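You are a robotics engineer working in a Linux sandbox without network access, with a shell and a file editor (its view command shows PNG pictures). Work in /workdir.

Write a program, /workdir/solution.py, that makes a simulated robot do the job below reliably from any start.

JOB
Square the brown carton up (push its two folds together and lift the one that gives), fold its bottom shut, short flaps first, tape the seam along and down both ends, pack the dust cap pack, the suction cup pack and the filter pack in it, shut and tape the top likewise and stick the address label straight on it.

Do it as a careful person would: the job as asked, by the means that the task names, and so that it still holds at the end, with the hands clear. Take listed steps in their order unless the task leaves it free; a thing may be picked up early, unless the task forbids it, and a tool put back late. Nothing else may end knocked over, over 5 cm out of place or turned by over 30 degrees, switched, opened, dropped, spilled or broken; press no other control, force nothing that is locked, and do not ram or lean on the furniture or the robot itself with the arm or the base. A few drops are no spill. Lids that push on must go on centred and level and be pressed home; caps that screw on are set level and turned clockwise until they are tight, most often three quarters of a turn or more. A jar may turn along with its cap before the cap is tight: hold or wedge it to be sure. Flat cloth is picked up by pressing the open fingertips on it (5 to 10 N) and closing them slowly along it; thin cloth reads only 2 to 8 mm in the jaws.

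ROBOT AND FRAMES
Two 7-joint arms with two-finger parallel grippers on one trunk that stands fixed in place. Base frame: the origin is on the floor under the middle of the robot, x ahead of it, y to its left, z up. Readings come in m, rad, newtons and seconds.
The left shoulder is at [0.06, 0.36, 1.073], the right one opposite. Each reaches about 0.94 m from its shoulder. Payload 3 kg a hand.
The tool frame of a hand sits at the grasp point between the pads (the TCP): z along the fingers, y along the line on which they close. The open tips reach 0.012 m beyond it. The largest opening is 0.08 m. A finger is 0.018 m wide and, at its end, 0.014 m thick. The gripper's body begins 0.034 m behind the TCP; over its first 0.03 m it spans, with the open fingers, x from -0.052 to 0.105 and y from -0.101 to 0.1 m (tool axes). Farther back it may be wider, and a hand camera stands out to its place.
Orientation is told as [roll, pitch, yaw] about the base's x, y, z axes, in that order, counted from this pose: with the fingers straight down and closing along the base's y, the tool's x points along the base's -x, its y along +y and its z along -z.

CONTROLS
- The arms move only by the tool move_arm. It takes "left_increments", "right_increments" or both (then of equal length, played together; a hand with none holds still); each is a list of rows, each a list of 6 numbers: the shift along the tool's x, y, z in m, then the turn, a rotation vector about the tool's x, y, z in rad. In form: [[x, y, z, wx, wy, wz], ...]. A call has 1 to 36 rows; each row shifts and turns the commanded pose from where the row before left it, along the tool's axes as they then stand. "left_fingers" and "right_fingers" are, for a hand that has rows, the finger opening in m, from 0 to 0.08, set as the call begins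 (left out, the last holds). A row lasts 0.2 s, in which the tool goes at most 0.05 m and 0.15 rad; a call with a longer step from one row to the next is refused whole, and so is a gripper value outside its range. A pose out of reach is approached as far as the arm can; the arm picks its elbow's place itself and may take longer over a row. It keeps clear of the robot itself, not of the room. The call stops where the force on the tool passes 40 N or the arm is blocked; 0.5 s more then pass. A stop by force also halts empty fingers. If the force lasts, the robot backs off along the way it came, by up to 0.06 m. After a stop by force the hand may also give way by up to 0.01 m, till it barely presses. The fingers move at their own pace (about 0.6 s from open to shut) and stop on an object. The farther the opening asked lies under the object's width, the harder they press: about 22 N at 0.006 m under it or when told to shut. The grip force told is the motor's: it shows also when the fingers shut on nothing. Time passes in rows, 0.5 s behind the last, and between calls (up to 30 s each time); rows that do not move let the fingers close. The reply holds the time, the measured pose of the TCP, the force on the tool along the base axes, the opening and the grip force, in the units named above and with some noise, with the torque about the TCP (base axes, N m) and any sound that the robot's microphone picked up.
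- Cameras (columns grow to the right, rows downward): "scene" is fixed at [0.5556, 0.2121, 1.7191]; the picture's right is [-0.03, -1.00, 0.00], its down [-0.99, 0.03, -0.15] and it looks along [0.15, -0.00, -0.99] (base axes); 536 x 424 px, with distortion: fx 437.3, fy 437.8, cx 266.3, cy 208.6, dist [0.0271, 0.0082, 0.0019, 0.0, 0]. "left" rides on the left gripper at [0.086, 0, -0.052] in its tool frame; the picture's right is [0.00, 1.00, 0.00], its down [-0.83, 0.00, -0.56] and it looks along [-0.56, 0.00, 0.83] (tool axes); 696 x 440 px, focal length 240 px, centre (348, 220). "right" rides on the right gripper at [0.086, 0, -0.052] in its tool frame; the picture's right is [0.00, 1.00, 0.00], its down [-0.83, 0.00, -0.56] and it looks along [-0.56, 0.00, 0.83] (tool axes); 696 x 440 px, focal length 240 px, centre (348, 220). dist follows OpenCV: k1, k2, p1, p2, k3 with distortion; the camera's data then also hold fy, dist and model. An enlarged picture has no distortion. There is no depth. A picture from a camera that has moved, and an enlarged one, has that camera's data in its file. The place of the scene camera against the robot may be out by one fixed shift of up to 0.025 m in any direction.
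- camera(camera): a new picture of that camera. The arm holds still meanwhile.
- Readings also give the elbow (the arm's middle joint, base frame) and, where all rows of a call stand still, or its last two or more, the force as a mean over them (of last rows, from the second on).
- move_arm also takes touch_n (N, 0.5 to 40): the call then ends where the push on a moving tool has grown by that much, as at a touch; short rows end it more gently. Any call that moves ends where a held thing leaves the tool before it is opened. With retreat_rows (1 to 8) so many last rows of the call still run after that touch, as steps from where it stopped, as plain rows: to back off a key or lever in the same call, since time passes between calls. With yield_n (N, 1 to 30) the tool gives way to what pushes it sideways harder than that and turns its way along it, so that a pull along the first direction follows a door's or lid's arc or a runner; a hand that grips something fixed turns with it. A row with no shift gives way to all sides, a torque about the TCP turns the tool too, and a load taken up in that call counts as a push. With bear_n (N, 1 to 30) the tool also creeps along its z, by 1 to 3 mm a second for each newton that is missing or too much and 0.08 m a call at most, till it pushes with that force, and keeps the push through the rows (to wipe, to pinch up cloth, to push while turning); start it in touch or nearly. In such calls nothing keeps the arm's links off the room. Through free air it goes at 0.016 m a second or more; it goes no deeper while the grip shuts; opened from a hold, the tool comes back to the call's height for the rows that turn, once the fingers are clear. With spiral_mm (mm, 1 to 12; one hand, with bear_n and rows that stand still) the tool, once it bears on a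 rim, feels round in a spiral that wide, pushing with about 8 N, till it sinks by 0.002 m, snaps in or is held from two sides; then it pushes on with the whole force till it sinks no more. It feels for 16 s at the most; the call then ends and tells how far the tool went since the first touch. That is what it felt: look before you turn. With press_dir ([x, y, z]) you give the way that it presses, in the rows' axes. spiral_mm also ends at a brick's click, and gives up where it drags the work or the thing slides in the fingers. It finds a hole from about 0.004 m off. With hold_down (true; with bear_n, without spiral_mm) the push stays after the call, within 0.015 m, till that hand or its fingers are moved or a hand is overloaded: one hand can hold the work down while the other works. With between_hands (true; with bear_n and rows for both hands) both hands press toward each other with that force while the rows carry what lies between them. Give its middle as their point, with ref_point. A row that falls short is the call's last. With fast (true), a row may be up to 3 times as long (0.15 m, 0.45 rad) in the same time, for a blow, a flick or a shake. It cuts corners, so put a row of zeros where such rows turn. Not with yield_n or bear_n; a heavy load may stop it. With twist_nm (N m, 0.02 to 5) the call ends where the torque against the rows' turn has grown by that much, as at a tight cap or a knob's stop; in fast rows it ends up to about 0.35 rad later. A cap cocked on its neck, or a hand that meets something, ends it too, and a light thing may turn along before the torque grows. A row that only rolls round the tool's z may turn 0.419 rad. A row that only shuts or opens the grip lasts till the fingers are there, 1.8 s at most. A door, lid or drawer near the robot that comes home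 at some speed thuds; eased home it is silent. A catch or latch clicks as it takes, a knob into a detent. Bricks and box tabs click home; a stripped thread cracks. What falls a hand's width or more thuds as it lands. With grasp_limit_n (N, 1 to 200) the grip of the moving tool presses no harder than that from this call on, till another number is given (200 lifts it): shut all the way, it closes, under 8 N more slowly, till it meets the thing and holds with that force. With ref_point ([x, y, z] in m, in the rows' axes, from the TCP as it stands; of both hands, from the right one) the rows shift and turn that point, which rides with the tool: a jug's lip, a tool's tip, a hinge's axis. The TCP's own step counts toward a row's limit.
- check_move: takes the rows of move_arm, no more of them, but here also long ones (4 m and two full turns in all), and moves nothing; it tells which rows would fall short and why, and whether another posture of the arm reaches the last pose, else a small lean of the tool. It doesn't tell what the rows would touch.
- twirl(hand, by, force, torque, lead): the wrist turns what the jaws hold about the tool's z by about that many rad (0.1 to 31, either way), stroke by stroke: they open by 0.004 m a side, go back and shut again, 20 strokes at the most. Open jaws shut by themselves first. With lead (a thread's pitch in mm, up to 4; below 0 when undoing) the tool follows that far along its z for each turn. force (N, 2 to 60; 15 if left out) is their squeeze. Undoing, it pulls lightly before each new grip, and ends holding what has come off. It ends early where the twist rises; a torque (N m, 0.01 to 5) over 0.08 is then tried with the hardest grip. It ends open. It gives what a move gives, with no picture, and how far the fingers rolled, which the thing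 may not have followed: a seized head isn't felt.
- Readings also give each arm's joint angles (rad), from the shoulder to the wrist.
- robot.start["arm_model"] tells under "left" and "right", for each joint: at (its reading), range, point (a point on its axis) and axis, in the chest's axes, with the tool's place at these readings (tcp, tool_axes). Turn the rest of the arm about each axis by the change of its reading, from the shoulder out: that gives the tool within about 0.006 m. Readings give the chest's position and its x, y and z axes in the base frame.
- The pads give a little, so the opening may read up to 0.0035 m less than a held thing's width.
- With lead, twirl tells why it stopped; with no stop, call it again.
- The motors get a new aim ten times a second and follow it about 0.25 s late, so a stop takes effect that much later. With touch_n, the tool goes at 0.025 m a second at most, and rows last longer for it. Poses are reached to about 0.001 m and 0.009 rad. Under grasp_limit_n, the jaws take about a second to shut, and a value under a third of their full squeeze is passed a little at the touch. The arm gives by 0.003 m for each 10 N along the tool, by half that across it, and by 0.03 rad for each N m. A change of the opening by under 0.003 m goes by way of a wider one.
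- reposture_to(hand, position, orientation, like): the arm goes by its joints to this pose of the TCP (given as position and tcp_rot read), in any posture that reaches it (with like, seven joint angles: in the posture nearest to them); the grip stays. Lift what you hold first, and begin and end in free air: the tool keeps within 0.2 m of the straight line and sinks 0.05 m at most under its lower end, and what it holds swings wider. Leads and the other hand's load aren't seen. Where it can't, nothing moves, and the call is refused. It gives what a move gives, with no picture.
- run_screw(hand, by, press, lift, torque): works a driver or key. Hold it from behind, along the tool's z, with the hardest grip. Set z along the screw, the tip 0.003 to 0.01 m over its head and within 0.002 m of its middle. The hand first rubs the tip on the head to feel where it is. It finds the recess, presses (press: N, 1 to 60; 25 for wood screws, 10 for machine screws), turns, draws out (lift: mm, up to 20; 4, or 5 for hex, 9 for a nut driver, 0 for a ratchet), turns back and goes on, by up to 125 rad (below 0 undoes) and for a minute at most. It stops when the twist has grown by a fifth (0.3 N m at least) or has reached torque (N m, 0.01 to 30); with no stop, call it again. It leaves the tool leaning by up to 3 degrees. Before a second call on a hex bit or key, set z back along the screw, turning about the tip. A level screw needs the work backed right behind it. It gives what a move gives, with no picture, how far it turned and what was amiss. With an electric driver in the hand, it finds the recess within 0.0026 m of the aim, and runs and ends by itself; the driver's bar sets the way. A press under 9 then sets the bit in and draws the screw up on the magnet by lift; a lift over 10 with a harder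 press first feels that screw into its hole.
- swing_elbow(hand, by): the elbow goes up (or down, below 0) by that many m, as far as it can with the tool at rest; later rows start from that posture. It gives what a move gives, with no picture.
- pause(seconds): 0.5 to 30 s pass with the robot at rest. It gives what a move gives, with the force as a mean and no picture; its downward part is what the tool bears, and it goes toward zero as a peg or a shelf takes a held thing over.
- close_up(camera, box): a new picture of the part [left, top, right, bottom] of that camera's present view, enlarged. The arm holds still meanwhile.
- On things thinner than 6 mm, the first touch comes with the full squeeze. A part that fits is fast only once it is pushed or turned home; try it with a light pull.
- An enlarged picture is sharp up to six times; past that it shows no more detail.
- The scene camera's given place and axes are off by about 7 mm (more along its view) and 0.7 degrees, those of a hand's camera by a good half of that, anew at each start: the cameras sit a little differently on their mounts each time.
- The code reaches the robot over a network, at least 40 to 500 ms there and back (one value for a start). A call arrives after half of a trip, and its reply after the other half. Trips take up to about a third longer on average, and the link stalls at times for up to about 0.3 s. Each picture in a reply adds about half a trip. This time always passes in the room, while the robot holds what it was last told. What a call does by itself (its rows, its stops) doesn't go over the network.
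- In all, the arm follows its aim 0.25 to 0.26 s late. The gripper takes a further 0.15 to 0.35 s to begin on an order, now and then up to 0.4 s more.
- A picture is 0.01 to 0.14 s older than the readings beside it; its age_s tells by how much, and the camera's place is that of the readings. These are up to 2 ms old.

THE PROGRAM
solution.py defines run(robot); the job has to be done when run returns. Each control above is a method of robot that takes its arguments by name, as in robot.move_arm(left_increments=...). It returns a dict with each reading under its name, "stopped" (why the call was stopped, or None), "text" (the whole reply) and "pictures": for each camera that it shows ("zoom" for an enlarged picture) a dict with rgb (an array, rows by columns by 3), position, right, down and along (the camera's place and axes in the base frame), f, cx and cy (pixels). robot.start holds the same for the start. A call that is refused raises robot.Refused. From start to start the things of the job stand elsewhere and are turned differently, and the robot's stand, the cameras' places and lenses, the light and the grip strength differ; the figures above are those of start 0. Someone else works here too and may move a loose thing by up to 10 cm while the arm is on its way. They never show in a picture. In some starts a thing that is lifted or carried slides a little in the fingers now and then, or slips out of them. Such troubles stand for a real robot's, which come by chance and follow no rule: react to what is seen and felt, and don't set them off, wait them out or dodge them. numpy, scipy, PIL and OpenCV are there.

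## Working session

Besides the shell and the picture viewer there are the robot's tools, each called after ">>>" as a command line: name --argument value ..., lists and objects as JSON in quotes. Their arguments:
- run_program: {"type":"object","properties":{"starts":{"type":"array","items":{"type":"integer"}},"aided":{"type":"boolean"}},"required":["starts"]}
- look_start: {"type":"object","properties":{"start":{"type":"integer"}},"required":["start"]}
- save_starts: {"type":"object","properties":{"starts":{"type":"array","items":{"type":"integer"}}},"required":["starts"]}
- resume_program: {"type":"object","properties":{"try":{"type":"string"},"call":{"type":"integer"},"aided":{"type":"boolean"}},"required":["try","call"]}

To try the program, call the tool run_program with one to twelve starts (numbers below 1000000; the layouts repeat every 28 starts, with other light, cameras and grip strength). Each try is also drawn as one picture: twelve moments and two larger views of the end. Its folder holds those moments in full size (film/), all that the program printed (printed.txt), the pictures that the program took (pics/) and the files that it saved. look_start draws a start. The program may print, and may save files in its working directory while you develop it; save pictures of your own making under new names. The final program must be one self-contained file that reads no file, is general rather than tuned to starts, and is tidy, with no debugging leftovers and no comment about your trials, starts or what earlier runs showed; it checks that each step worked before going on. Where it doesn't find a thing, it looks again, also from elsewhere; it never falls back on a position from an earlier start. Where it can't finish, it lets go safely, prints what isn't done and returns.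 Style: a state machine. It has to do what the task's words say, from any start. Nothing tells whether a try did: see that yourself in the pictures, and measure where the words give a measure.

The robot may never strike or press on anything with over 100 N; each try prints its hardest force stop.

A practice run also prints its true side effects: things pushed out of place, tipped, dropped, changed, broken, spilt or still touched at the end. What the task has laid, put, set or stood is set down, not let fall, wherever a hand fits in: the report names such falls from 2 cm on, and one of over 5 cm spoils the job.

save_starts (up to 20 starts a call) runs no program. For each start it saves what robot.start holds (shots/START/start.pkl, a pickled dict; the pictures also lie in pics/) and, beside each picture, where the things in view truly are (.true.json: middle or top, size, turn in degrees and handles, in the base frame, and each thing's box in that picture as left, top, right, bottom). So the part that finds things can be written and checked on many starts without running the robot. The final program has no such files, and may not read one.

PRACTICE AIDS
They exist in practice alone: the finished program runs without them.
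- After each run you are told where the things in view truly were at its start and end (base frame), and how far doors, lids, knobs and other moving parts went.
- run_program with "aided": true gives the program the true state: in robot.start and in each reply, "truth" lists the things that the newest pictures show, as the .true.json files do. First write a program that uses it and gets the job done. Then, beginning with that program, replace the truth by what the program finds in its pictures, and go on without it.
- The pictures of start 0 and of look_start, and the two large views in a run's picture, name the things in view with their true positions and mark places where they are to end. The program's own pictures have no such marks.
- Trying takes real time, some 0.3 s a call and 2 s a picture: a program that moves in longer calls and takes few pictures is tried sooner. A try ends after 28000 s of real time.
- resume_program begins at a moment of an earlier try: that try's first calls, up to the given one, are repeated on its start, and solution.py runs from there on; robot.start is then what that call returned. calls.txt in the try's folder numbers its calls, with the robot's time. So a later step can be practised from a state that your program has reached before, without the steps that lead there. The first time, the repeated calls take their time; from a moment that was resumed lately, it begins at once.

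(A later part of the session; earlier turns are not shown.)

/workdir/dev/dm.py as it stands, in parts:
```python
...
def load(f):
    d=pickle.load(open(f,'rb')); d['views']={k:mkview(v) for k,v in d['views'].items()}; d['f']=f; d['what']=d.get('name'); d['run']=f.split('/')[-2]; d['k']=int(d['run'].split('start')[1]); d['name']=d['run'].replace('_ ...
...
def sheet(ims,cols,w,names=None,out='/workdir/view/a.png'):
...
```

>>> run_program --starts '[172,173,174,175,176,177,178,179,180,181,182,183]'

```text
start 172: the program ran to its end; ended at 1238 s after 506 calls; force stops 0; side effects: none; picture: runs/108_start172/film.png
truly, at the start (base frame, m): dust cap pack middle [0.579, -0.117, 0.76], turned -101.0 degrees; brown carton inside top [0.678, 0.38, 0.818], turned -90.0 degrees; suction cup pack middle [0.694, -0.044, 0.758], turned 160.0 degrees; filter pack middle [0.719, -0.151, 0.756], turned 85.0 degrees; address label middle [0.855, -0.005, 0.815], turned -90.0 degrees; brown carton front bottom flap middle [0.634, 0.38, 0.742], turned to 0.0 degrees (shut 90.0, open 0.0); brown carton back bottom flap middle [0.634, 0.23, 0.751], turned to 0.0 degrees (shut 90.0, open 0.0); brown carton left bottom flap middle [0.638, 0.415, 0.748], turned to 0.0 degrees (shut 90.0, open 0.0); brown carton right bottom flap middle [0.638, 0.195, 0.744], turned to -0.0 degrees (shut 90.0, open 0.0); brown carton back wall middle [0.72, 0.23, 0.751], turned to 178.0 degrees (shut 90.0, open 0.0); brown carton left wall middle [0.72, 0.415, 0.748], turned to 2.0 degrees (shut 90.0, open 0.0); brown carton right wall middle [0.72, 0.194, 0.744], turned to 2.0 degrees (shut 90.0, open 0.0)
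truly, at the end (base frame, m): brown carton middle [0.581, 0.258, 0.79], turned 32.0 degrees; address label middle [0.634, 0.165, 0.84], turned -57.0 degrees; red tape gun middle [0.732, 0.62, 0.769], turned -11.0 degrees; brown carton front top flap middle [0.601, 0.226, 0.838], turned to 90.2 degrees (shut 90.0, open 0.0)
truly, parts that move: brown carton front bottom flap turns from 90 (shut) to 0 (open) degrees: 0 at the start, 0 to 90.3 on the way, 90 at the end; brown carton back bottom flap turns from 90 (shut) to 0 (open) degrees: 0 at the start, 0 to 90.3 on the way, 90 at the end; brown carton left bottom flap turns from 90 (shut) to 0 (open) degrees: 0 at the start, 0 to 113.6 on the way, 89.7 at the end; brown carton right bottom flap turns from 90 (shut) to 0 (open) degrees: -0 at the start, -0 to 127 on the way, 89.7 at the end; brown carton back wall turns from 90 (shut) to 0 (open) degrees: 178 at the start, 48.2 to 178 on the way, 92.3 at the end; brown carton left wall turns from 90 (shut) to 0 (open) degrees: 2 at the start, 2 to 131.8 on the way, 87.7 at the end; brown carton right wall turns from 90 (shut) to 0 (open) degrees: 2 at the start, 2 to 131.8 on the way, 87.7 at the end; brown carton left top flap turns from 90 (shut) to 0 (open) degrees: 0 at the start, 0 to 117.2 on the way, 90 at the end
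pack: stopped in row 5 (left hand): the held thing left the tool; the commanded pose is now the measured one

start 173: the program ran to its end; ended at 1420 s after 585 calls; force stops 0; side effects: none; picture: runs/108_start173/film.png
truly, at the start (base frame, m): dust cap pack middle [0.695, 0.039, 0.76], turned 131.0 degrees; brown carton inside top [0.7, 0.398, 0.818], turned -107.0 degrees; suction cup pack middle [0.91, 0.203, 0.758], turned 164.0 degrees; filter pack middle [0.803, -0.082, 0.756], turned 179.0 degrees; address label middle [0.898, 0.046, 0.815], turned -69.0 degrees; brown carton back bottom flap middle [0.613, 0.268, 0.751], turned to 0.0 degrees (shut 90.0, open 0.0); brown carton right bottom flap middle [0.606, 0.233, 0.744], turned to -0.0 degrees (shut 90.0, open 0.0); brown carton front bottom flap middle [0.658, 0.411, 0.742], turned to 0.0 degrees (shut 90.0, open 0.0); brown carton left bottom flap middle [0.672, 0.443, 0.748], turned to 0.0 degrees (shut 90.0, open 0.0); brown carton back wall middle [0.695, 0.242, 0.751], turned to 178.0 degrees (shut 90.0, open 0.0); brown carton right wall middle [0.685, 0.208, 0.744], turned to 2.0 degrees (shut 90.0, open 0.0); brown carton left wall middle [0.75, 0.418, 0.748], turned to 2.0 degrees (shut 90.0, open 0.0); brown carton back top flap middle [0.778, 0.216, 0.751], turned to 0.0 degrees (shut 90.0, open 0.0); brown carton right top flap middle [0.763, 0.184, 0.744], turned to -0.0 degrees (shut 90.0, open 0.0); brown carton front top flap middle [0.822, 0.359, 0.742], turned to 0.0 degrees (shut 90.0, open 0.0); brown carton left top flap middle [0.829, 0.394, 0.748], turned to 0.0 degrees (shut 90.0, open 0.0)
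truly, at the end (base frame, m): brown carton middle [0.631, 0.225, 0.79], turned 32.0 degrees; address label middle [0.683, 0.13, 0.84], turned -57.0 degrees; red tape gun middle [0.81, 0.708, 0.769], turned -11.0 degrees
truly, parts that move: brown carton back bottom flap turns from 90 (shut) to 0 (open) degrees: 0 at the start, -1.5 to 90.3 on the way, 90 at the end; brown carton right bottom flap turns from 90 (shut) to 0 (open) degrees: -0 at the start, -0 to 119.3 on the way, 89.7 at the end; brown carton front bottom flap turns from 90 (shut) to 0 (open) degrees: 0 at the start, -1.5 to 90.3 on the way, 90 at the end; brown carton left bottom flap turns from 90 (shut) to 0 (open) degrees: 0 at the start, 0 to 119.5 on the way, 89.7 at the end; brown carton back wall turns from 90 (shut) to 0 (open) degrees: 178 at the start, 48.7 to 178 on the way, 92.5 at the end; brown carton right wall turns from 90 (shut) to 0 (open) degrees: 2 at the start, 2 to 131.3 on the way, 87.5 at the end; brown carton left wall turns from 90 (shut) to 0 (open) degrees: 2 at the start, 2 to 131.3 on the way, 87.5 at the end; brown carton back top flap turns from 90 (shut) to 0 (open) degrees: 0 at the start, -0.6 to 90.3 on the way, 90.3 at the end
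pack: the dust cap pack is not in the hand

start 174: the program ran to its end; ended at 1359 s after 527 calls; force stops 0; side effects: none; picture: runs/108_start174/film.png
truly, at the start (base frame, m): dust cap pack middle [0.804, -0.121, 0.76], turned 115.0 degrees; brown carton inside top [0.607, 0.323, 0.818], turned -89.0 degrees; suction cup pack middle [0.892, 0.176, 0.758], turned -130.0 degrees; filter pack middle [0.685, 0.005, 0.756], turned 23.0 degrees; address label middle [0.863, 0.021, 0.815], turned -84.0 degrees; brown carton left bottom flap middle [0.566, 0.358, 0.748], turned to 0.0 degrees (shut 90.0, open 0.0); brown carton front bottom flap middle [0.563, 0.322, 0.742], turned to 0.0 degrees (shut 90.0, open 0.0); brown carton left wall middle [0.649, 0.359, 0.748], turned to 2.0 degrees (shut 90.0, open 0.0); brown carton back bottom flap middle [0.565, 0.172, 0.751], turned to 0.0 degrees (shut 90.0, open 0.0); brown carton left top flap middle [0.731, 0.36, 0.748], turned to 0.0 degrees (shut 90.0, open 0.0); brown carton back wall middle [0.652, 0.174, 0.751], turned to 178.0 degrees (shut 90.0, open 0.0); brown carton front top flap middle [0.736, 0.325, 0.742], turned to 0.0 degrees (shut 90.0, open 0.0); brown carton right bottom flap middle [0.57, 0.137, 0.744], turned to -0.0 degrees (shut 90.0, open 0.0); brown carton right wall middle [0.652, 0.138, 0.744], turned to 2.0 degrees (shut 90.0, open 0.0); brown carton back top flap middle [0.738, 0.175, 0.751], turned to 0.0 degrees (shut 90.0, open 0.0); brown carton right top flap middle [0.734, 0.14, 0.744], turned to -0.0 degrees (shut 90.0, open 0.0)
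truly, at the end (base frame, m): brown carton middle [0.579, 0.255, 0.79], turned 33.0 degrees; address label middle [0.629, 0.166, 0.84], turned -56.0 degrees; red tape gun middle [0.754, 0.617, 0.769], turned -12.0 degrees; brown carton front top flap middle [0.6, 0.223, 0.838], turned to 90.1 degrees (shut 90.0, open 0.0)
truly, parts that move: brown carton left bottom flap turns from 90 (shut) to 0 (open) degrees: 0 at the start, 0 to 114.5 on the way, 89.7 at the end; brown carton front bottom flap turns from 90 (shut) to 0 (open) degrees: 0 at the start, 0 to 90.3 on the way, 90 at the end; brown carton left wall turns from 90 (shut) to 0 (open) degrees: 2 at the start, 2 to 131.5 on the way, 87.7 at the end; brown carton back bottom flap turns from 90 (shut) to 0 (open) degrees: 0 at the start, 0 to 90.3 on the way, 90 at the end; brown carton left top flap turns from 90 (shut) to 0 (open) degrees: 0 at the start, -0.3 to 116.8 on the way, 89.9 at the end; brown carton back wall turns from 90 (shut) to 0 (open) degrees: 178 at the start, 48.5 to 178 on the way, 92.3 at the end; brown carton front top flap turns from 90 (shut) to 0 (open) degrees: 0 at the start, -81 to 90.3 on the way, 90.1 at the end; brown carton right bottom flap turns from 90 (shut) to 0 (open) degrees: -0 at the start, -0 to 129.5 on the way, 89.7 at the end

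start 175: the program ran to its end; ended at 1322 s after 525 calls; force stops 0; side effects: none; picture: runs/108_start175/film.png
truly, at the start (base frame, m): dust cap pack middle [0.728, 0.039, 0.76], turned 60.0 degrees; brown carton inside top [0.644, 0.338, 0.818], turned -78.0 degrees; suction cup pack middle [0.631, -0.127, 0.758], turned 54.0 degrees; filter pack middle [0.778, -0.101, 0.756], turned 44.0 degrees; address label middle [0.837, 0.048, 0.815], turned -93.0 degrees; brown carton left bottom flap middle [0.597, 0.364, 0.748], turned to 0.0 degrees (shut 90.0, open 0.0); brown carton front bottom flap middle [0.601, 0.329, 0.742], turned to 0.0 degrees (shut 90.0, open 0.0); brown carton back bottom flap middle [0.633, 0.182, 0.751], turned to 0.0 degrees (shut 90.0, open 0.0); brown carton left wall middle [0.678, 0.381, 0.748], turned to 2.0 degrees (shut 90.0, open 0.0); brown carton right bottom flap middle [0.644, 0.149, 0.744], turned to -0.0 degrees (shut 90.0, open 0.0); label feeder middle [0.863, 0.047, 0.777], turned -93.0 degrees; brown carton back wall middle [0.717, 0.2, 0.751], turned to 178.0 degrees (shut 90.0, open 0.0); brown carton right wall middle [0.724, 0.166, 0.744], turned to 2.0 degrees (shut 90.0, open 0.0); brown carton left top flap middle [0.759, 0.398, 0.748], turned to 0.0 degrees (shut 90.0, open 0.0); brown carton front top flap middle [0.77, 0.365, 0.742], turned to 0.0 degrees (shut 90.0, open 0.0)
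truly, at the end (base frame, m): brown carton middle [0.587, 0.292, 0.79], turned 32.0 degrees; address label middle [0.634, 0.199, 0.84], turned -57.0 degrees; red tape gun middle [0.727, 0.608, 0.769], turned -10.0 degrees; brown carton front top flap middle [0.607, 0.259, 0.838], turned to 90.1 degrees (shut 90.0, open 0.0); brown carton right top flap middle [0.692, 0.265, 0.834], turned to 89.9 degrees (shut 90.0, open 0.0)
truly, parts that move: brown carton left bottom flap turns from 90 (shut) to 0 (open) degrees: 0 at the start, 0 to 126.8 on the way, 89.7 at the end; brown carton front bottom flap turns from 90 (shut) to 0 (open) degrees: 0 at the start, 0 to 90.3 on the way, 89.9 at the end; brown carton back bottom flap turns from 90 (shut) to 0 (open) degrees: 0 at the start, 0 to 90.3 on the way, 89.9 at the end; brown carton left wall turns from 90 (shut) to 0 (open) degrees: 2 at the start, 2 to 135 on the way, 88.2 at the end; brown carton right bottom flap turns from 90 (shut) to 0 (open) degrees: -0 at the start, -0 to 112.9 on the way, 89.7 at the end; brown carton back wall turns from 90 (shut) to 0 (open) degrees: 178 at the start, 45 to 178 on the way, 91.8 at the end; brown carton right wall turns from 90 (shut) to 0 (open) degrees: 2 at the start, 2 to 90.4 on the way, 88.2 at the end; brown carton left top flap turns from 90 (shut) to 0 (open) degrees: 0 at the start, 0 to 116.9 on the way, 89.9 at the end

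start 176: the program ran to its end; ended at 1284 s after 547 calls; force stops 0; side effects: none; picture: runs/108_start176/film.png
truly, at the start (base frame, m): dust cap pack middle [0.679, 0.056, 0.76], turned -109.0 degrees; brown carton inside top [0.675, 0.412, 0.818], turned -70.0 degrees; suction cup pack middle [0.779, 0.084, 0.758], turned 122.0 degrees; filter pack middle [0.683, -0.067, 0.756], turned 144.0 degrees; address label middle [0.912, 0.062, 0.815], turned -85.0 degrees; brown carton left bottom flap middle [0.625, 0.431, 0.748], turned to 0.0 degrees (shut 90.0, open 0.0); brown carton front bottom flap middle [0.634, 0.397, 0.742], turned to 0.0 degrees (shut 90.0, open 0.0); brown carton left wall middle [0.703, 0.459, 0.748], turned to 2.0 degrees (shut 90.0, open 0.0); brown carton back bottom flap middle [0.685, 0.256, 0.751], turned to 0.0 degrees (shut 90.0, open 0.0); brown carton right bottom flap middle [0.7, 0.224, 0.744], turned to -0.0 degrees (shut 90.0, open 0.0); brown carton back wall middle [0.766, 0.285, 0.751], turned to 178.0 degrees (shut 90.0, open 0.0); brown carton left top flap middle [0.78, 0.487, 0.748], turned to 0.0 degrees (shut 90.0, open 0.0); brown carton front top flap middle [0.796, 0.456, 0.742], turned to 0.0 degrees (shut 90.0, open 0.0); brown carton back top flap middle [0.847, 0.315, 0.751], turned to 0.0 degrees (shut 90.0, open 0.0); label feeder middle [0.938, 0.064, 0.777], turned -85.0 degrees
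truly, at the end (base frame, m): brown carton middle [0.636, 0.277, 0.79], turned 32.0 degrees; address label middle [0.685, 0.185, 0.84], turned -60.0 degrees; brown carton front top flap middle [0.656, 0.244, 0.838], turned to 90.1 degrees (shut 90.0, open 0.0); red tape gun middle [0.806, 0.674, 0.769], turned -4.0 degrees
truly, parts that move: brown carton left bottom flap turns from 90 (shut) to 0 (open) degrees: 0 at the start, 0 to 124.6 on the way, 89.7 at the end; brown carton front bottom flap turns from 90 (shut) to 0 (open) degrees: 0 at the start, 0 to 90.3 on the way, 89.9 at the end; brown carton left wall turns from 90 (shut) to 0 (open) degrees: 2 at the start, 2 to 131.3 on the way, 88.5 at the end; brown carton back bottom flap turns from 90 (shut) to 0 (open) degrees: 0 at the start, 0 to 90.3 on the way, 89.9 at the end; brown carton right bottom flap turns from 90 (shut) to 0 (open) degrees: -0 at the start, -0 to 116.6 on the way, 89.7 at the end; brown carton back wall turns from 90 (shut) to 0 (open) degrees: 178 at the start, 48.7 to 178 on the way, 91.5 at the end; brown carton left top flap turns from 90 (shut) to 0 (open) degrees: 0 at the start, 0 to 120.1 on the way, 89.9 at the end; brown carton front top flap turns from 90 (shut) to 0 (open) degrees: 0 at the start, -81.2 to 90.3 on the way, 90.1 at the end

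start 177: the program ran to its end; ended at 1333 s after 518 calls; force stops 0; side effects: none; picture: runs/108_start177/film.png
truly, at the start (base frame, m): dust cap pack middle [0.615, -0.08, 0.76], turned -104.0 degrees; brown carton inside top [0.627, 0.379, 0.818], turned -66.0 degrees; suction cup pack middle [0.669, 0.033, 0.758], turned -137.0 degrees; filter pack middle [0.721, -0.098, 0.756], turned 7.0 degrees; address label middle [0.888, -0.02, 0.815], turned -95.0 degrees; brown carton left bottom flap middle [0.576, 0.395, 0.748], turned to 0.0 degrees (shut 90.0, open 0.0); brown carton front bottom flap middle [0.587, 0.361, 0.742], turned to 0.0 degrees (shut 90.0, open 0.0); brown carton left wall middle [0.651, 0.429, 0.748], turned to 2.0 degrees (shut 90.0, open 0.0); brown carton back bottom flap middle [0.649, 0.225, 0.751], turned to 0.0 degrees (shut 90.0, open 0.0); brown carton right bottom flap middle [0.667, 0.194, 0.744], turned to -0.0 degrees (shut 90.0, open 0.0); brown carton left top flap middle [0.726, 0.463, 0.748], turned to 0.0 degrees (shut 90.0, open 0.0); brown carton back wall middle [0.727, 0.26, 0.751], turned to 178.0 degrees (shut 90.0, open 0.0); brown carton front top flap middle [0.744, 0.432, 0.742], turned to 0.0 degrees (shut 90.0, open 0.0); brown carton right wall middle [0.742, 0.228, 0.744], turned to 2.0 degrees (shut 90.0, open 0.0); label feeder middle [0.914, -0.022, 0.777], turned -95.0 degrees; brown carton back top flap middle [0.806, 0.296, 0.751], turned to 0.0 degrees (shut 90.0, open 0.0)
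truly, at the end (base frame, m): brown carton middle [0.584, 0.265, 0.79], turned 32.0 degrees; address label middle [0.636, 0.171, 0.84], turned -57.0 degrees; red tape gun middle [0.757, 0.668, 0.769], turned -13.0 degrees; brown carton front top flap middle [0.604, 0.233, 0.838], turned to 90.1 degrees (shut 90.0, open 0.0)
truly, parts that move: brown carton left bottom flap turns from 90 (shut) to 0 (open) degrees: 0 at the start, 0 to 121.5 on the way, 89.7 at the end; brown carton front bottom flap turns from 90 (shut) to 0 (open) degrees: 0 at the start, -1 to 90.3 on the way, 90 at the end; brown carton left wall turns from 90 (shut) to 0 (open) degrees: 2 at the start, 2 to 135 on the way, 87.5 at the end; brown carton back bottom flap turns from 90 (shut) to 0 (open) degrees: 0 at the start, -0.5 to 90.3 on the way, 90 at the end; brown carton right bottom flap turns from 90 (shut) to 0 (open) degrees: -0 at the start, -0 to 118.6 on the way, 89.7 at the end; brown carton left top flap turns from 90 (shut) to 0 (open) degrees: 0 at the start, 0 to 117.5 on the way, 89.9 at the end; brown carton back wall turns from 90 (shut) to 0 (open) degrees: 178 at the start, 45 to 178 on the way, 92.5 at the end; brown carton front top flap turns from 90 (shut) to 0 (open) degrees: 0 at the start, -83.3 to 90.3 on the way, 90.1 at the end

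start 178: the program ran to its end; ended at 1164 s after 491 calls; force stops 1, the hardest at 40 N; side effects: none; picture: runs/108_start178/film.png
truly, at the start (base frame, m): dust cap pack middle [0.645, 0.002, 0.76], turned -34.0 degrees; brown carton inside top [0.602, 0.356, 0.818], turned -89.0 degrees; suction cup pack middle [0.82, -0.083, 0.758], turned 80.0 degrees; filter pack middle [0.662, -0.128, 0.756], turned 153.0 degrees; address label middle [0.866, 0.039, 0.815], turned -85.0 degrees; brown carton left bottom flap middle [0.561, 0.391, 0.748], turned to 0.0 degrees (shut 90.0, open 0.0); brown carton front bottom flap middle [0.558, 0.355, 0.742], turned to 0.0 degrees (shut 90.0, open 0.0); brown carton left wall middle [0.644, 0.392, 0.748], turned to 2.0 degrees (shut 90.0, open 0.0); brown carton back bottom flap middle [0.56, 0.206, 0.751], turned to 0.0 degrees (shut 90.0, open 0.0); brown carton left top flap middle [0.726, 0.393, 0.748], turned to 0.0 degrees (shut 90.0, open 0.0); brown carton back wall middle [0.646, 0.207, 0.751], turned to 178.0 degrees (shut 90.0, open 0.0); brown carton right bottom flap middle [0.564, 0.17, 0.744], turned to -0.0 degrees (shut 90.0, open 0.0); brown carton front top flap middle [0.731, 0.358, 0.742], turned to 0.0 degrees (shut 90.0, open 0.0); brown carton right wall middle [0.647, 0.171, 0.744], turned to 2.0 degrees (shut 90.0, open 0.0); brown carton back top flap middle [0.733, 0.208, 0.751], turned to 0.0 degrees (shut 90.0, open 0.0); brown carton right top flap middle [0.729, 0.173, 0.744], turned to -0.0 degrees (shut 90.0, open 0.0)
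truly, at the end (base frame, m): brown carton middle [0.586, 0.267, 0.79], turned 31.0 degrees; address label middle [0.632, 0.172, 0.84], turned -60.0 degrees; red tape gun middle [0.72, 0.646, 0.769], turned -2.0 degrees; brown carton front top flap middle [0.606, 0.234, 0.838], turned to 90.2 degrees (shut 90.0, open 0.0); brown carton right top flap middle [0.691, 0.239, 0.834], turned to 89.9 degrees (shut 90.0, open 0.0)
truly, parts that move: brown carton left bottom flap turns from 90 (shut) to 0 (open) degrees: 0 at the start, 0 to 119.3 on the way, 89.7 at the end; brown carton front bottom flap turns from 90 (shut) to 0 (open) degrees: 0 at the start, 0 to 90.3 on the way, 90 at the end; brown carton left wall turns from 90 (shut) to 0 (open) degrees: 2 at the start, 2 to 133.6 on the way, 88.4 at the end; brown carton back bottom flap turns from 90 (shut) to 0 (open) degrees: 0 at the start, 0 to 90.3 on the way, 90 at the end; brown carton left top flap turns from 90 (shut) to 0 (open) degrees: 0 at the start, 0 to 115.6 on the way, 89.9 at the end; brown carton back wall turns from 90 (shut) to 0 (open) degrees: 178 at the start, 46.4 to 178 on the way, 91.6 at the end; brown carton right bottom flap turns from 90 (shut) to 0 (open) degrees: -0 at the start, -0 to 120.7 on the way, 89.7 at the end; brown carton front top flap turns from 90 (shut) to 0 (open) degrees: 0 at the start, -80.2 to 90.3 on the way, 90.2 at the end

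start 179: the program ran to its end; ended at 1172 s after 502 calls; force stops 0; side effects: none; picture: runs/108_start179/film.png
truly, at the start (base frame, m): dust cap pack middle [0.787, -0.147, 0.76], turned -137.0 degrees; brown carton inside top [0.737, 0.419, 0.818], turned -122.0 degrees; suction cup pack middle [0.691, 0.051, 0.758], turned -174.0 degrees; filter pack middle [0.602, -0.146, 0.756], turned 42.0 degrees; address label middle [0.855, -0.005, 0.815], turned -90.0 degrees; brown carton back bottom flap middle [0.62, 0.315, 0.751], turned to 0.0 degrees (shut 90.0, open 0.0); brown carton right bottom flap middle [0.605, 0.283, 0.744], turned to -0.0 degrees (shut 90.0, open 0.0); brown carton front bottom flap middle [0.699, 0.442, 0.742], turned to 0.0 degrees (shut 90.0, open 0.0); brown carton left bottom flap middle [0.721, 0.47, 0.748], turned to 0.0 degrees (shut 90.0, open 0.0); brown carton back wall middle [0.693, 0.269, 0.751], turned to 178.0 degrees (shut 90.0, open 0.0); brown carton right wall middle [0.675, 0.239, 0.744], turned to 2.0 degrees (shut 90.0, open 0.0); brown carton left wall middle [0.791, 0.427, 0.748], turned to 2.0 degrees (shut 90.0, open 0.0); red tape gun middle [0.734, 0.621, 0.769], turned -10.0 degrees; label feeder middle [0.881, -0.005, 0.777], turned -90.0 degrees; brown carton back top flap middle [0.767, 0.224, 0.751], turned to 0.0 degrees (shut 90.0, open 0.0); brown carton right top flap middle [0.745, 0.196, 0.744], turned to -0.0 degrees (shut 90.0, open 0.0)
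truly, at the end (base frame, m): brown carton middle [0.579, 0.256, 0.79], turned 32.0 degrees; address label middle [0.628, 0.164, 0.84], turned -57.0 degrees; red tape gun middle [0.737, 0.619, 0.769], turned -11.0 degrees; brown carton front top flap middle [0.6, 0.224, 0.838], turned to 89.9 degrees (shut 90.0, open 0.0)
truly, parts that move: brown carton back bottom flap turns from 90 (shut) to 0 (open) degrees: 0 at the start, 0 to 90.3 on the way, 90 at the end; brown carton right bottom flap turns from 90 (shut) to 0 (open) degrees: -0 at the start, -0 to 118.5 on the way, 89.7 at the end; brown carton front bottom flap turns from 90 (shut) to 0 (open) degrees: 0 at the start, 0 to 90.3 on the way, 90 at the end; brown carton left bottom flap turns from 90 (shut) to 0 (open) degrees: 0 at the start, 0 to 114.4 on the way, 89.7 at the end; brown carton back wall turns from 90 (shut) to 0 (open) degrees: 178 at the start, 48.8 to 178 on the way, 92.1 at the end; brown carton right wall turns from 90 (shut) to 0 (open) degrees: 2 at the start, 2 to 131.2 on the way, 87.8 at the end; brown carton left wall turns from 90 (shut) to 0 (open) degrees: 2 at the start, 2 to 131.2 on the way, 87.8 at the end; brown carton back top flap turns from 90 (shut) to 0 (open) degrees: 0 at the start, -2.1 to 90.3 on the way, 90.3 at the end

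start 180: the program ran to its end; ended at 1249 s after 513 calls; force stops 0; side effects: none; picture: runs/108_start180/film.png
truly, at the start (base frame, m): dust cap pack middle [0.766, -0.114, 0.76], turned -112.0 degrees; brown carton inside top [0.678, 0.38, 0.818], turned -90.0 degrees; suction cup pack middle [0.747, 0.069, 0.758], turned 101.0 degrees; filter pack middle [0.646, -0.03, 0.756], turned 41.0 degrees; address label middle [0.855, -0.005, 0.815], turned -90.0 degrees; label feeder middle [0.881, -0.005, 0.777], turned -90.0 degrees; brown carton left bottom flap middle [0.638, 0.415, 0.748], turned to 0.0 degrees (shut 90.0, open 0.0); brown carton front bottom flap middle [0.634, 0.38, 0.742], turned to 0.0 degrees (shut 90.0, open 0.0); brown carton back bottom flap middle [0.634, 0.23, 0.751], turned to 0.0 degrees (shut 90.0, open 0.0); brown carton right bottom flap middle [0.638, 0.195, 0.744], turned to -0.0 degrees (shut 90.0, open 0.0); brown carton left wall middle [0.72, 0.415, 0.748], turned to 2.0 degrees (shut 90.0, open 0.0); brown carton right wall middle [0.72, 0.194, 0.744], turned to 2.0 degrees (shut 90.0, open 0.0); brown carton back wall middle [0.72, 0.23, 0.751], turned to 178.0 degrees (shut 90.0, open 0.0); brown carton right top flap middle [0.803, 0.195, 0.744], turned to -0.0 degrees (shut 90.0, open 0.0); brown carton back top flap middle [0.806, 0.23, 0.751], turned to 0.0 degrees (shut 90.0, open 0.0)
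truly, at the end (base frame, m): brown carton middle [0.581, 0.261, 0.79], turned 33.0 degrees; address label middle [0.634, 0.167, 0.84], turned -56.0 degrees; red tape gun middle [0.731, 0.62, 0.769], turned -11.0 degrees; brown carton front top flap middle [0.602, 0.229, 0.838], turned to 90.2 degrees (shut 90.0, open 0.0)
truly, parts that move: brown carton left bottom flap turns from 90 (shut) to 0 (open) degrees: 0 at the start, 0 to 124.6 on the way, 89.7 at the end; brown carton front bottom flap turns from 90 (shut) to 0 (open) degrees: 0 at the start, 0 to 90.3 on the way, 90 at the end; brown carton back bottom flap turns from 90 (shut) to 0 (open) degrees: 0 at the start, 0 to 90.3 on the way, 90 at the end; brown carton right bottom flap turns from 90 (shut) to 0 (open) degrees: -0 at the start, -0 to 115 on the way, 89.7 at the end; brown carton left wall turns from 90 (shut) to 0 (open) degrees: 2 at the start, 2 to 129.9 on the way, 88.9 at the end; brown carton right wall turns from 90 (shut) to 0 (open) degrees: 2 at the start, 2 to 90.5 on the way, 88.9 at the end; brown carton back wall turns from 90 (shut) to 0 (open) degrees: 178 at the start, 50.1 to 178 on the way, 91.1 at the end; brown carton right top flap turns from 90 (shut) to 0 (open) degrees: -0 at the start, -0 to 118 on the way, 89.9 at the end
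align_carton: the suction cup pack is not in the hand

start 181: the program ran to its end; ended at 1252 s after 506 calls; force stops 0; side effects: none; picture: runs/108_start181/film.png
truly, at the start (base frame, m): dust cap pack middle [0.628, 0.002, 0.76], turned -165.0 degrees; brown carton inside top [0.696, 0.362, 0.818], turned -98.0 degrees; suction cup pack middle [0.733, 0.04, 0.758], turned -101.0 degrees; filter pack middle [0.676, -0.101, 0.756], turned 52.0 degrees; address label middle [0.866, 0.0, 0.815], turned -97.0 degrees; brown carton left bottom flap middle [0.661, 0.402, 0.748], turned to 0.0 degrees (shut 90.0, open 0.0); brown carton front bottom flap middle [0.652, 0.368, 0.742], turned to 0.0 degrees (shut 90.0, open 0.0); brown carton back bottom flap middle [0.631, 0.22, 0.751], turned to 0.0 degrees (shut 90.0, open 0.0); brown carton left wall middle [0.743, 0.391, 0.748], turned to 2.0 degrees (shut 90.0, open 0.0); brown carton right bottom flap middle [0.63, 0.184, 0.744], turned to -0.0 degrees (shut 90.0, open 0.0); brown carton back wall middle [0.717, 0.207, 0.751], turned to 178.0 degrees (shut 90.0, open 0.0); brown carton right wall middle [0.712, 0.172, 0.744], turned to 2.0 degrees (shut 90.0, open 0.0); red tape gun middle [0.728, 0.599, 0.769], turned 0.0 degrees; brown carton left top flap middle [0.824, 0.379, 0.748], turned to 0.0 degrees (shut 90.0, open 0.0); brown carton front top flap middle [0.823, 0.344, 0.742], turned to 0.0 degrees (shut 90.0, open 0.0); brown carton back top flap middle [0.802, 0.195, 0.751], turned to 0.0 degrees (shut 90.0, open 0.0)
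truly, at the end (base frame, m): brown carton middle [0.594, 0.261, 0.79], turned 32.0 degrees; address label middle [0.647, 0.159, 0.84], turned -58.0 degrees; red tape gun middle [0.726, 0.598, 0.769], turned 0.0 degrees; brown carton front top flap middle [0.615, 0.228, 0.838], turned to 89.9 degrees (shut 90.0, open 0.0)
truly, parts that move: brown carton left bottom flap turns from 90 (shut) to 0 (open) degrees: 0 at the start, 0 to 112.4 on the way, 89.7 at the end; brown carton front bottom flap turns from 90 (shut) to 0 (open) degrees: 0 at the start, 0 to 90.3 on the way, 90 at the end; brown carton back bottom flap turns from 90 (shut) to 0 (open) degrees: 0 at the start, 0 to 90.3 on the way, 90 at the end; brown carton left wall turns from 90 (shut) to 0 (open) degrees: 2 at the start, 2 to 133.3 on the way, 89.8 at the end; brown carton right bottom flap turns from 90 (shut) to 0 (open) degrees: -0 at the start, -0 to 126.3 on the way, 89.7 at the end; brown carton back wall turns from 90 (shut) to 0 (open) degrees: 178 at the start, 46.7 to 178 on the way, 90.2 at the end; brown carton right wall turns from 90 (shut) to 0 (open) degrees: 2 at the start, 2 to 133.3 on the way, 89.8 at the end; brown carton left top flap turns from 90 (shut) to 0 (open) degrees: 0 at the start, -1.3 to 119.9 on the way, 89.8 at the end
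clear_packs: something is in the way of the fingers

start 182: the program ran to its end; ended at 1281 s after 493 calls; force stops 1, the hardest at 40 N; side effects: none; picture: runs/108_start182/film.png
truly, at the start (base frame, m): dust cap pack middle [0.61, -0.114, 0.76], turned 82.0 degrees; brown carton inside top [0.604, 0.367, 0.818], turned -90.0 degrees; suction cup pack middle [0.69, 0.046, 0.758], turned -116.0 degrees; filter pack middle [0.74, -0.109, 0.756], turned -84.0 degrees; address label middle [0.881, -0.023, 0.815], turned -114.0 degrees; brown carton left bottom flap middle [0.564, 0.402, 0.748], turned to 0.0 degrees (shut 90.0, open 0.0); brown carton front bottom flap middle [0.56, 0.367, 0.742], turned to 0.0 degrees (shut 90.0, open 0.0); brown carton left wall middle [0.646, 0.402, 0.748], turned to 2.0 degrees (shut 90.0, open 0.0); brown carton left top flap middle [0.729, 0.402, 0.748], turned to 0.0 degrees (shut 90.0, open 0.0); brown carton back bottom flap middle [0.56, 0.217, 0.751], turned to 0.0 degrees (shut 90.0, open 0.0); brown carton front top flap middle [0.733, 0.367, 0.742], turned to 0.0 degrees (shut 90.0, open 0.0); brown carton right bottom flap middle [0.564, 0.182, 0.744], turned to -0.0 degrees (shut 90.0, open 0.0); brown carton back wall middle [0.646, 0.217, 0.751], turned to 178.0 degrees (shut 90.0, open 0.0); brown carton right wall middle [0.646, 0.182, 0.744], turned to 2.0 degrees (shut 90.0, open 0.0); red tape gun middle [0.747, 0.669, 0.769], turned -26.0 degrees
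truly, at the end (base frame, m): brown carton middle [0.58, 0.265, 0.79], turned 32.0 degrees; address label middle [0.631, 0.173, 0.84], turned -58.0 degrees; red tape gun middle [0.744, 0.668, 0.769], turned -27.0 degrees; brown carton front top flap middle [0.6, 0.233, 0.838], turned to 90.2 degrees (shut 90.0, open 0.0)
truly, parts that move: brown carton left bottom flap turns from 90 (shut) to 0 (open) degrees: 0 at the start, 0 to 125.2 on the way, 89.7 at the end; brown carton front bottom flap turns from 90 (shut) to 0 (open) degrees: 0 at the start, 0 to 90.3 on the way, 90 at the end; brown carton left wall turns from 90 (shut) to 0 (open) degrees: 2 at the start, 2 to 134.1 on the way, 88.4 at the end; brown carton left top flap turns from 90 (shut) to 0 (open) degrees: 0 at the start, 0 to 117.5 on the way, 90 at the end; brown carton back bottom flap turns from 90 (shut) to 0 (open) degrees: 0 at the start, 0 to 90.3 on the way, 90 at the end; brown carton front top flap turns from 90 (shut) to 0 (open) degrees: 0 at the start, -83.9 to 90.3 on the way, 90.2 at the end; brown carton right bottom flap turns from 90 (shut) to 0 (open) degrees: -0 at the start, -0 to 118.9 on the way, 89.7 at the end; brown carton back wall turns from 90 (shut) to 0 (open) degrees: 178 at the start, 45.9 to 178 on the way, 91.6 at the end

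start 183: the program ran to its end; ended at 1159 s after 494 calls; force stops 0; side effects: none; picture: runs/108_start183/film.png
truly, at the start (base frame, m): dust cap pack middle [0.624, 0.045, 0.76], turned 63.0 degrees; brown carton inside top [0.678, 0.38, 0.818], turned -90.0 degrees; suction cup pack middle [0.772, 0.07, 0.758], turned -77.0 degrees; filter pack middle [0.597, -0.084, 0.756], turned 128.0 degrees; address label middle [0.855, -0.005, 0.815], turned -90.0 degrees; brown carton left bottom flap middle [0.638, 0.415, 0.748], turned to 0.0 degrees (shut 90.0, open 0.0); brown carton front bottom flap middle [0.634, 0.38, 0.742], turned to 0.0 degrees (shut 90.0, open 0.0); brown carton left wall middle [0.72, 0.415, 0.748], turned to 2.0 degrees (shut 90.0, open 0.0); brown carton back bottom flap middle [0.634, 0.23, 0.751], turned to 0.0 degrees (shut 90.0, open 0.0); brown carton right bottom flap middle [0.638, 0.195, 0.744], turned to -0.0 degrees (shut 90.0, open 0.0); red tape gun middle [0.734, 0.621, 0.769], turned -10.0 degrees; brown carton left top flap middle [0.803, 0.415, 0.748], turned to 0.0 degrees (shut 90.0, open 0.0); brown carton back wall middle [0.72, 0.23, 0.751], turned to 178.0 degrees (shut 90.0, open 0.0); brown carton front top flap middle [0.806, 0.38, 0.742], turned to 0.0 degrees (shut 90.0, open 0.0)
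truly, at the end (base frame, m): brown carton middle [0.577, 0.264, 0.79], turned 33.0 degrees; address label middle [0.632, 0.167, 0.84], turned -56.0 degrees; red tape gun middle [0.734, 0.62, 0.769], turned -11.0 degrees; brown carton front top flap middle [0.598, 0.231, 0.838], turned to 90.2 degrees (shut 90.0, open 0.0); brown carton right top flap middle [0.684, 0.239, 0.834], turned to 89.9 degrees (shut 90.0, open 0.0)
truly, parts that move: brown carton left bottom flap turns from 90 (shut) to 0 (open) degrees: 0 at the start, 0 to 114.3 on the way, 89.7 at the end; brown carton front bottom flap turns from 90 (shut) to 0 (open) degrees: 0 at the start, 0 to 90.3 on the way, 90 at the end; brown carton left wall turns from 90 (shut) to 0 (open) degrees: 2 at the start, 2 to 131.3 on the way, 87.7 at the end; brown carton back bottom flap turns from 90 (shut) to 0 (open) degrees: 0 at the start, 0 to 90.3 on the way, 90 at the end; brown carton right bottom flap turns from 90 (shut) to 0 (open) degrees: -0 at the start, -0 to 127.1 on the way, 89.7 at the end; brown carton left top flap turns from 90 (shut) to 0 (open) degrees: 0 at the start, 0 to 115.4 on the way, 89.9 at the end; brown carton back wall turns from 90 (shut) to 0 (open) degrees: 178 at the start, 48.7 to 178 on the way, 92.3 at the end; brown carton front top flap turns from 90 (shut) to 0 (open) degrees: 0 at the start, -81.4 to 90.3 on the way, 90.2 at the end
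```

```bash
cd /workdir; ls runs/108_start175 runs/108_start175/film; ls runs/108_start175/pics | grep png | tr '\n' ' '; head -c 900 runs/108_start175/calls.txt; grep -n pause runs/108_start175/calls.txt runs/108_start180/calls.txt | cut -c1-140
```

```text
runs/108_start175:
calls.txt
film
film.png
pics
printed.txt
solution.py

runs/108_start175/film:
00_0s.png
01_43s.png
02_80s.png
03_139s.png
04_220s.png
05_309s.png
06_428s.png
07_600s.png
08_785s.png
09_972s.png
10_1141s.png
11_1322s.png
000_left.png 000_right.png 000_scene.png 002_left.png 003_right.png 005_left.png 008_right.png 010_left.png 011_right.png 014_left.png 015_right.png 019_left.png 028_left.png 032_left.png 041_left.png 045_left.png 054_left.png 058_left.png 062_left.png 077_left.png 123_left.png 124_right.png 136_left.png 137_right.png 150_left.png 151_right.png 164_left.png 165_right.png 192_left.png 195_left.png 206_left.png 252_left.png 259_left.png 260_right.png 262_left.png 263_right.png 266_left.png 268_left.png 271_left.png 272_right.png 283_left.png 284_right.png 296_left.png 297_right.png 312_left.png 313_right.png 325_left.png 326_right.png 337_left.png 338_right.png 341_left.png 358_left.png 360_left.png 361_right.png 365_left.png 377_left.png 380_left.png 381_right.png 384_right.png 394_left.png 395_right.png 399_left.png 411_left.png 413_left.png 414_right.png 422_left.png 423_right.png 453_left.png 456_left.png 466_left.png 506_left.png 512_left.png 513_right.png 515_left.png 516_right.png 519_left.png 521_left.png 524_left.png 526_left.png 527_right.png 539_left.png 540_right.png 543_right.png 551_left.png 564_left.png 565_right.png 567_left.png 568_right.png 578_left.png 579_right.png 581_left.png 582_right.png 1 2.6 s move_arm
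2 2.9 s camera
3 3.2 s camera
4 4.7 s move_arm
5 5.0 s camera
6 6.6 s move_arm
7 6.8 s camera
8 8.4 s move_arm
9 8.6 s camera
10 9.0 s camera
11 15.7 s move_arm
12 16.0 s camera
13 16.3 s camera
14 21.7 s move_arm
15 25.0 s move_arm
16 25.3 s camera
17 28.1 s move_arm
18 30.3 s move_arm
19 32.2 s move_arm
20 36.6 s move_arm
21 37.9 s move_arm
22 40.9 s move_arm
23 41.1 s camera
24 43.0 s move_arm
25 44.3 s move_arm
26 44.5 s camera
27 47.4 s move_arm
28 49.8 s move_arm
29 51.7 s move_arm
30 55.7 s move_arm
31 57.0 s move_arm
32 60.1 s move_arm
33 60.4 s camera
34 62.2 s move_arm
35 63.5 s move_arm
36 63.8 s camera
37 66.7 s move_arm
38 69.1 s move_arm
39 71.0 s move_arm
40 73.4 s move_arm
41 74.7 s move_arm
42 77.8 s move_arm
43 78.1 s camera
44 79.9 s move_arm
45 81.2 s move_arm
46 81.5 s camera
47 83.8 s move_arm
48 87.3 s move_arm
49 87.6 s camera
50 89.3 s move_arm
5runs/108_start175/calls.txt:90:90 207.2 s pause
runs/108_start175/calls.txt:124:124 300.0 s pause
runs/108_start175/calls.txt:285:285 710.1 s pause
runs/108_start175/calls.txt:366:366 921.5 s pause
runs/108_start180/calls.txt:96:96 220.2 s pause
runs/108_start180/calls.txt:131:131 311.8 s pause
runs/108_start180/calls.txt:289:289 705.2 s pause
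runs/108_start180/calls.txt:366:366 892.4 s pause
```

View /workdir/runs/108_start175/film.png

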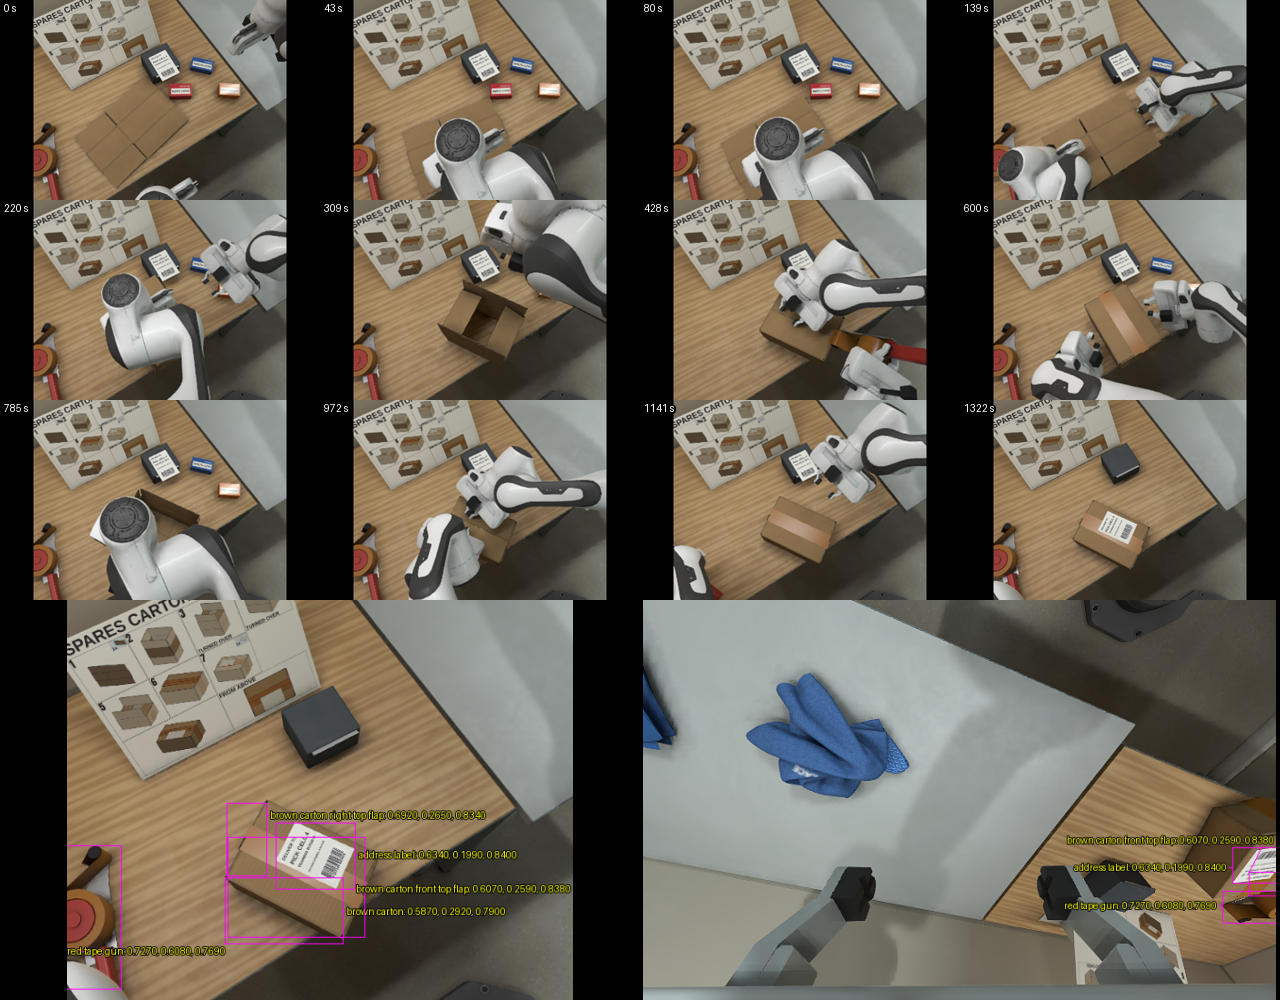

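```bash
cd /workdir; cat > dev/verify.py <<'E'
import sys; sys.path.insert(0,'/workdir/dev')
from dm import *
runs=sorted(glob.glob('/workdir/runs/%s_*'%sys.argv[1]))
for part in (0,1):
    ims=[];names=[]
    for r in runs[part*6:part*6+6]:
        P=sorted(glob.glob(r+'/pics/*.png'))[3:]; s=''.join(p.split('_')[-1][0] for p in P)
        n=[int(p.split('/')[-1][:3]) for p in P]
        T=[m.start() for m in re.finditer('(?=lrlrll)',s) if n[m.start()+5]-n[m.start()]<14]
        def dist(p):
            j=json.load(open(p[:-4]+'.json')); return j
        t0,t1=T[0],T[-1]
        k=max(m.start() for m in re.finditer('(?=llrlrll)',s[:t1]))
        for i,nm in ((t0+4,'bot near'),(t0+5,'bot far'),(k,'packs'),(t1+4,'top near'),(t1+5,'top far'),(len(P)-1,'label')):
            im=cv2.imread(P[i])[:,:,::-1]
            im=im[110:330,200:500] if nm in('packs','label') else im[60:353,148:548]
            ims.append(255*(im/255.)**.75); names.append(r[-3:]+' '+nm)
    if ims: sheet(ims,6,260,names,out='/workdir/view/%s.png'%'ab'[part])
E
python3 dev/verify.py 108; python3 - <<'E'
import json,glob
for k in range(172,184):
    for f in glob.glob('/workdir/shots/%d/pics/*.true.json'%(k%28)):
        j=json.load(open(f)); L=j if isinstance(j,list) else j.get('things',j.get('truth'))
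        g=[t for t in L if t['name']=='red tape gun']
        if g: print(k,g[0]['centre'],g[0]['yaw']); break
E
```

```text
181 [0.728, 0.599, 0.769] 0.0
```

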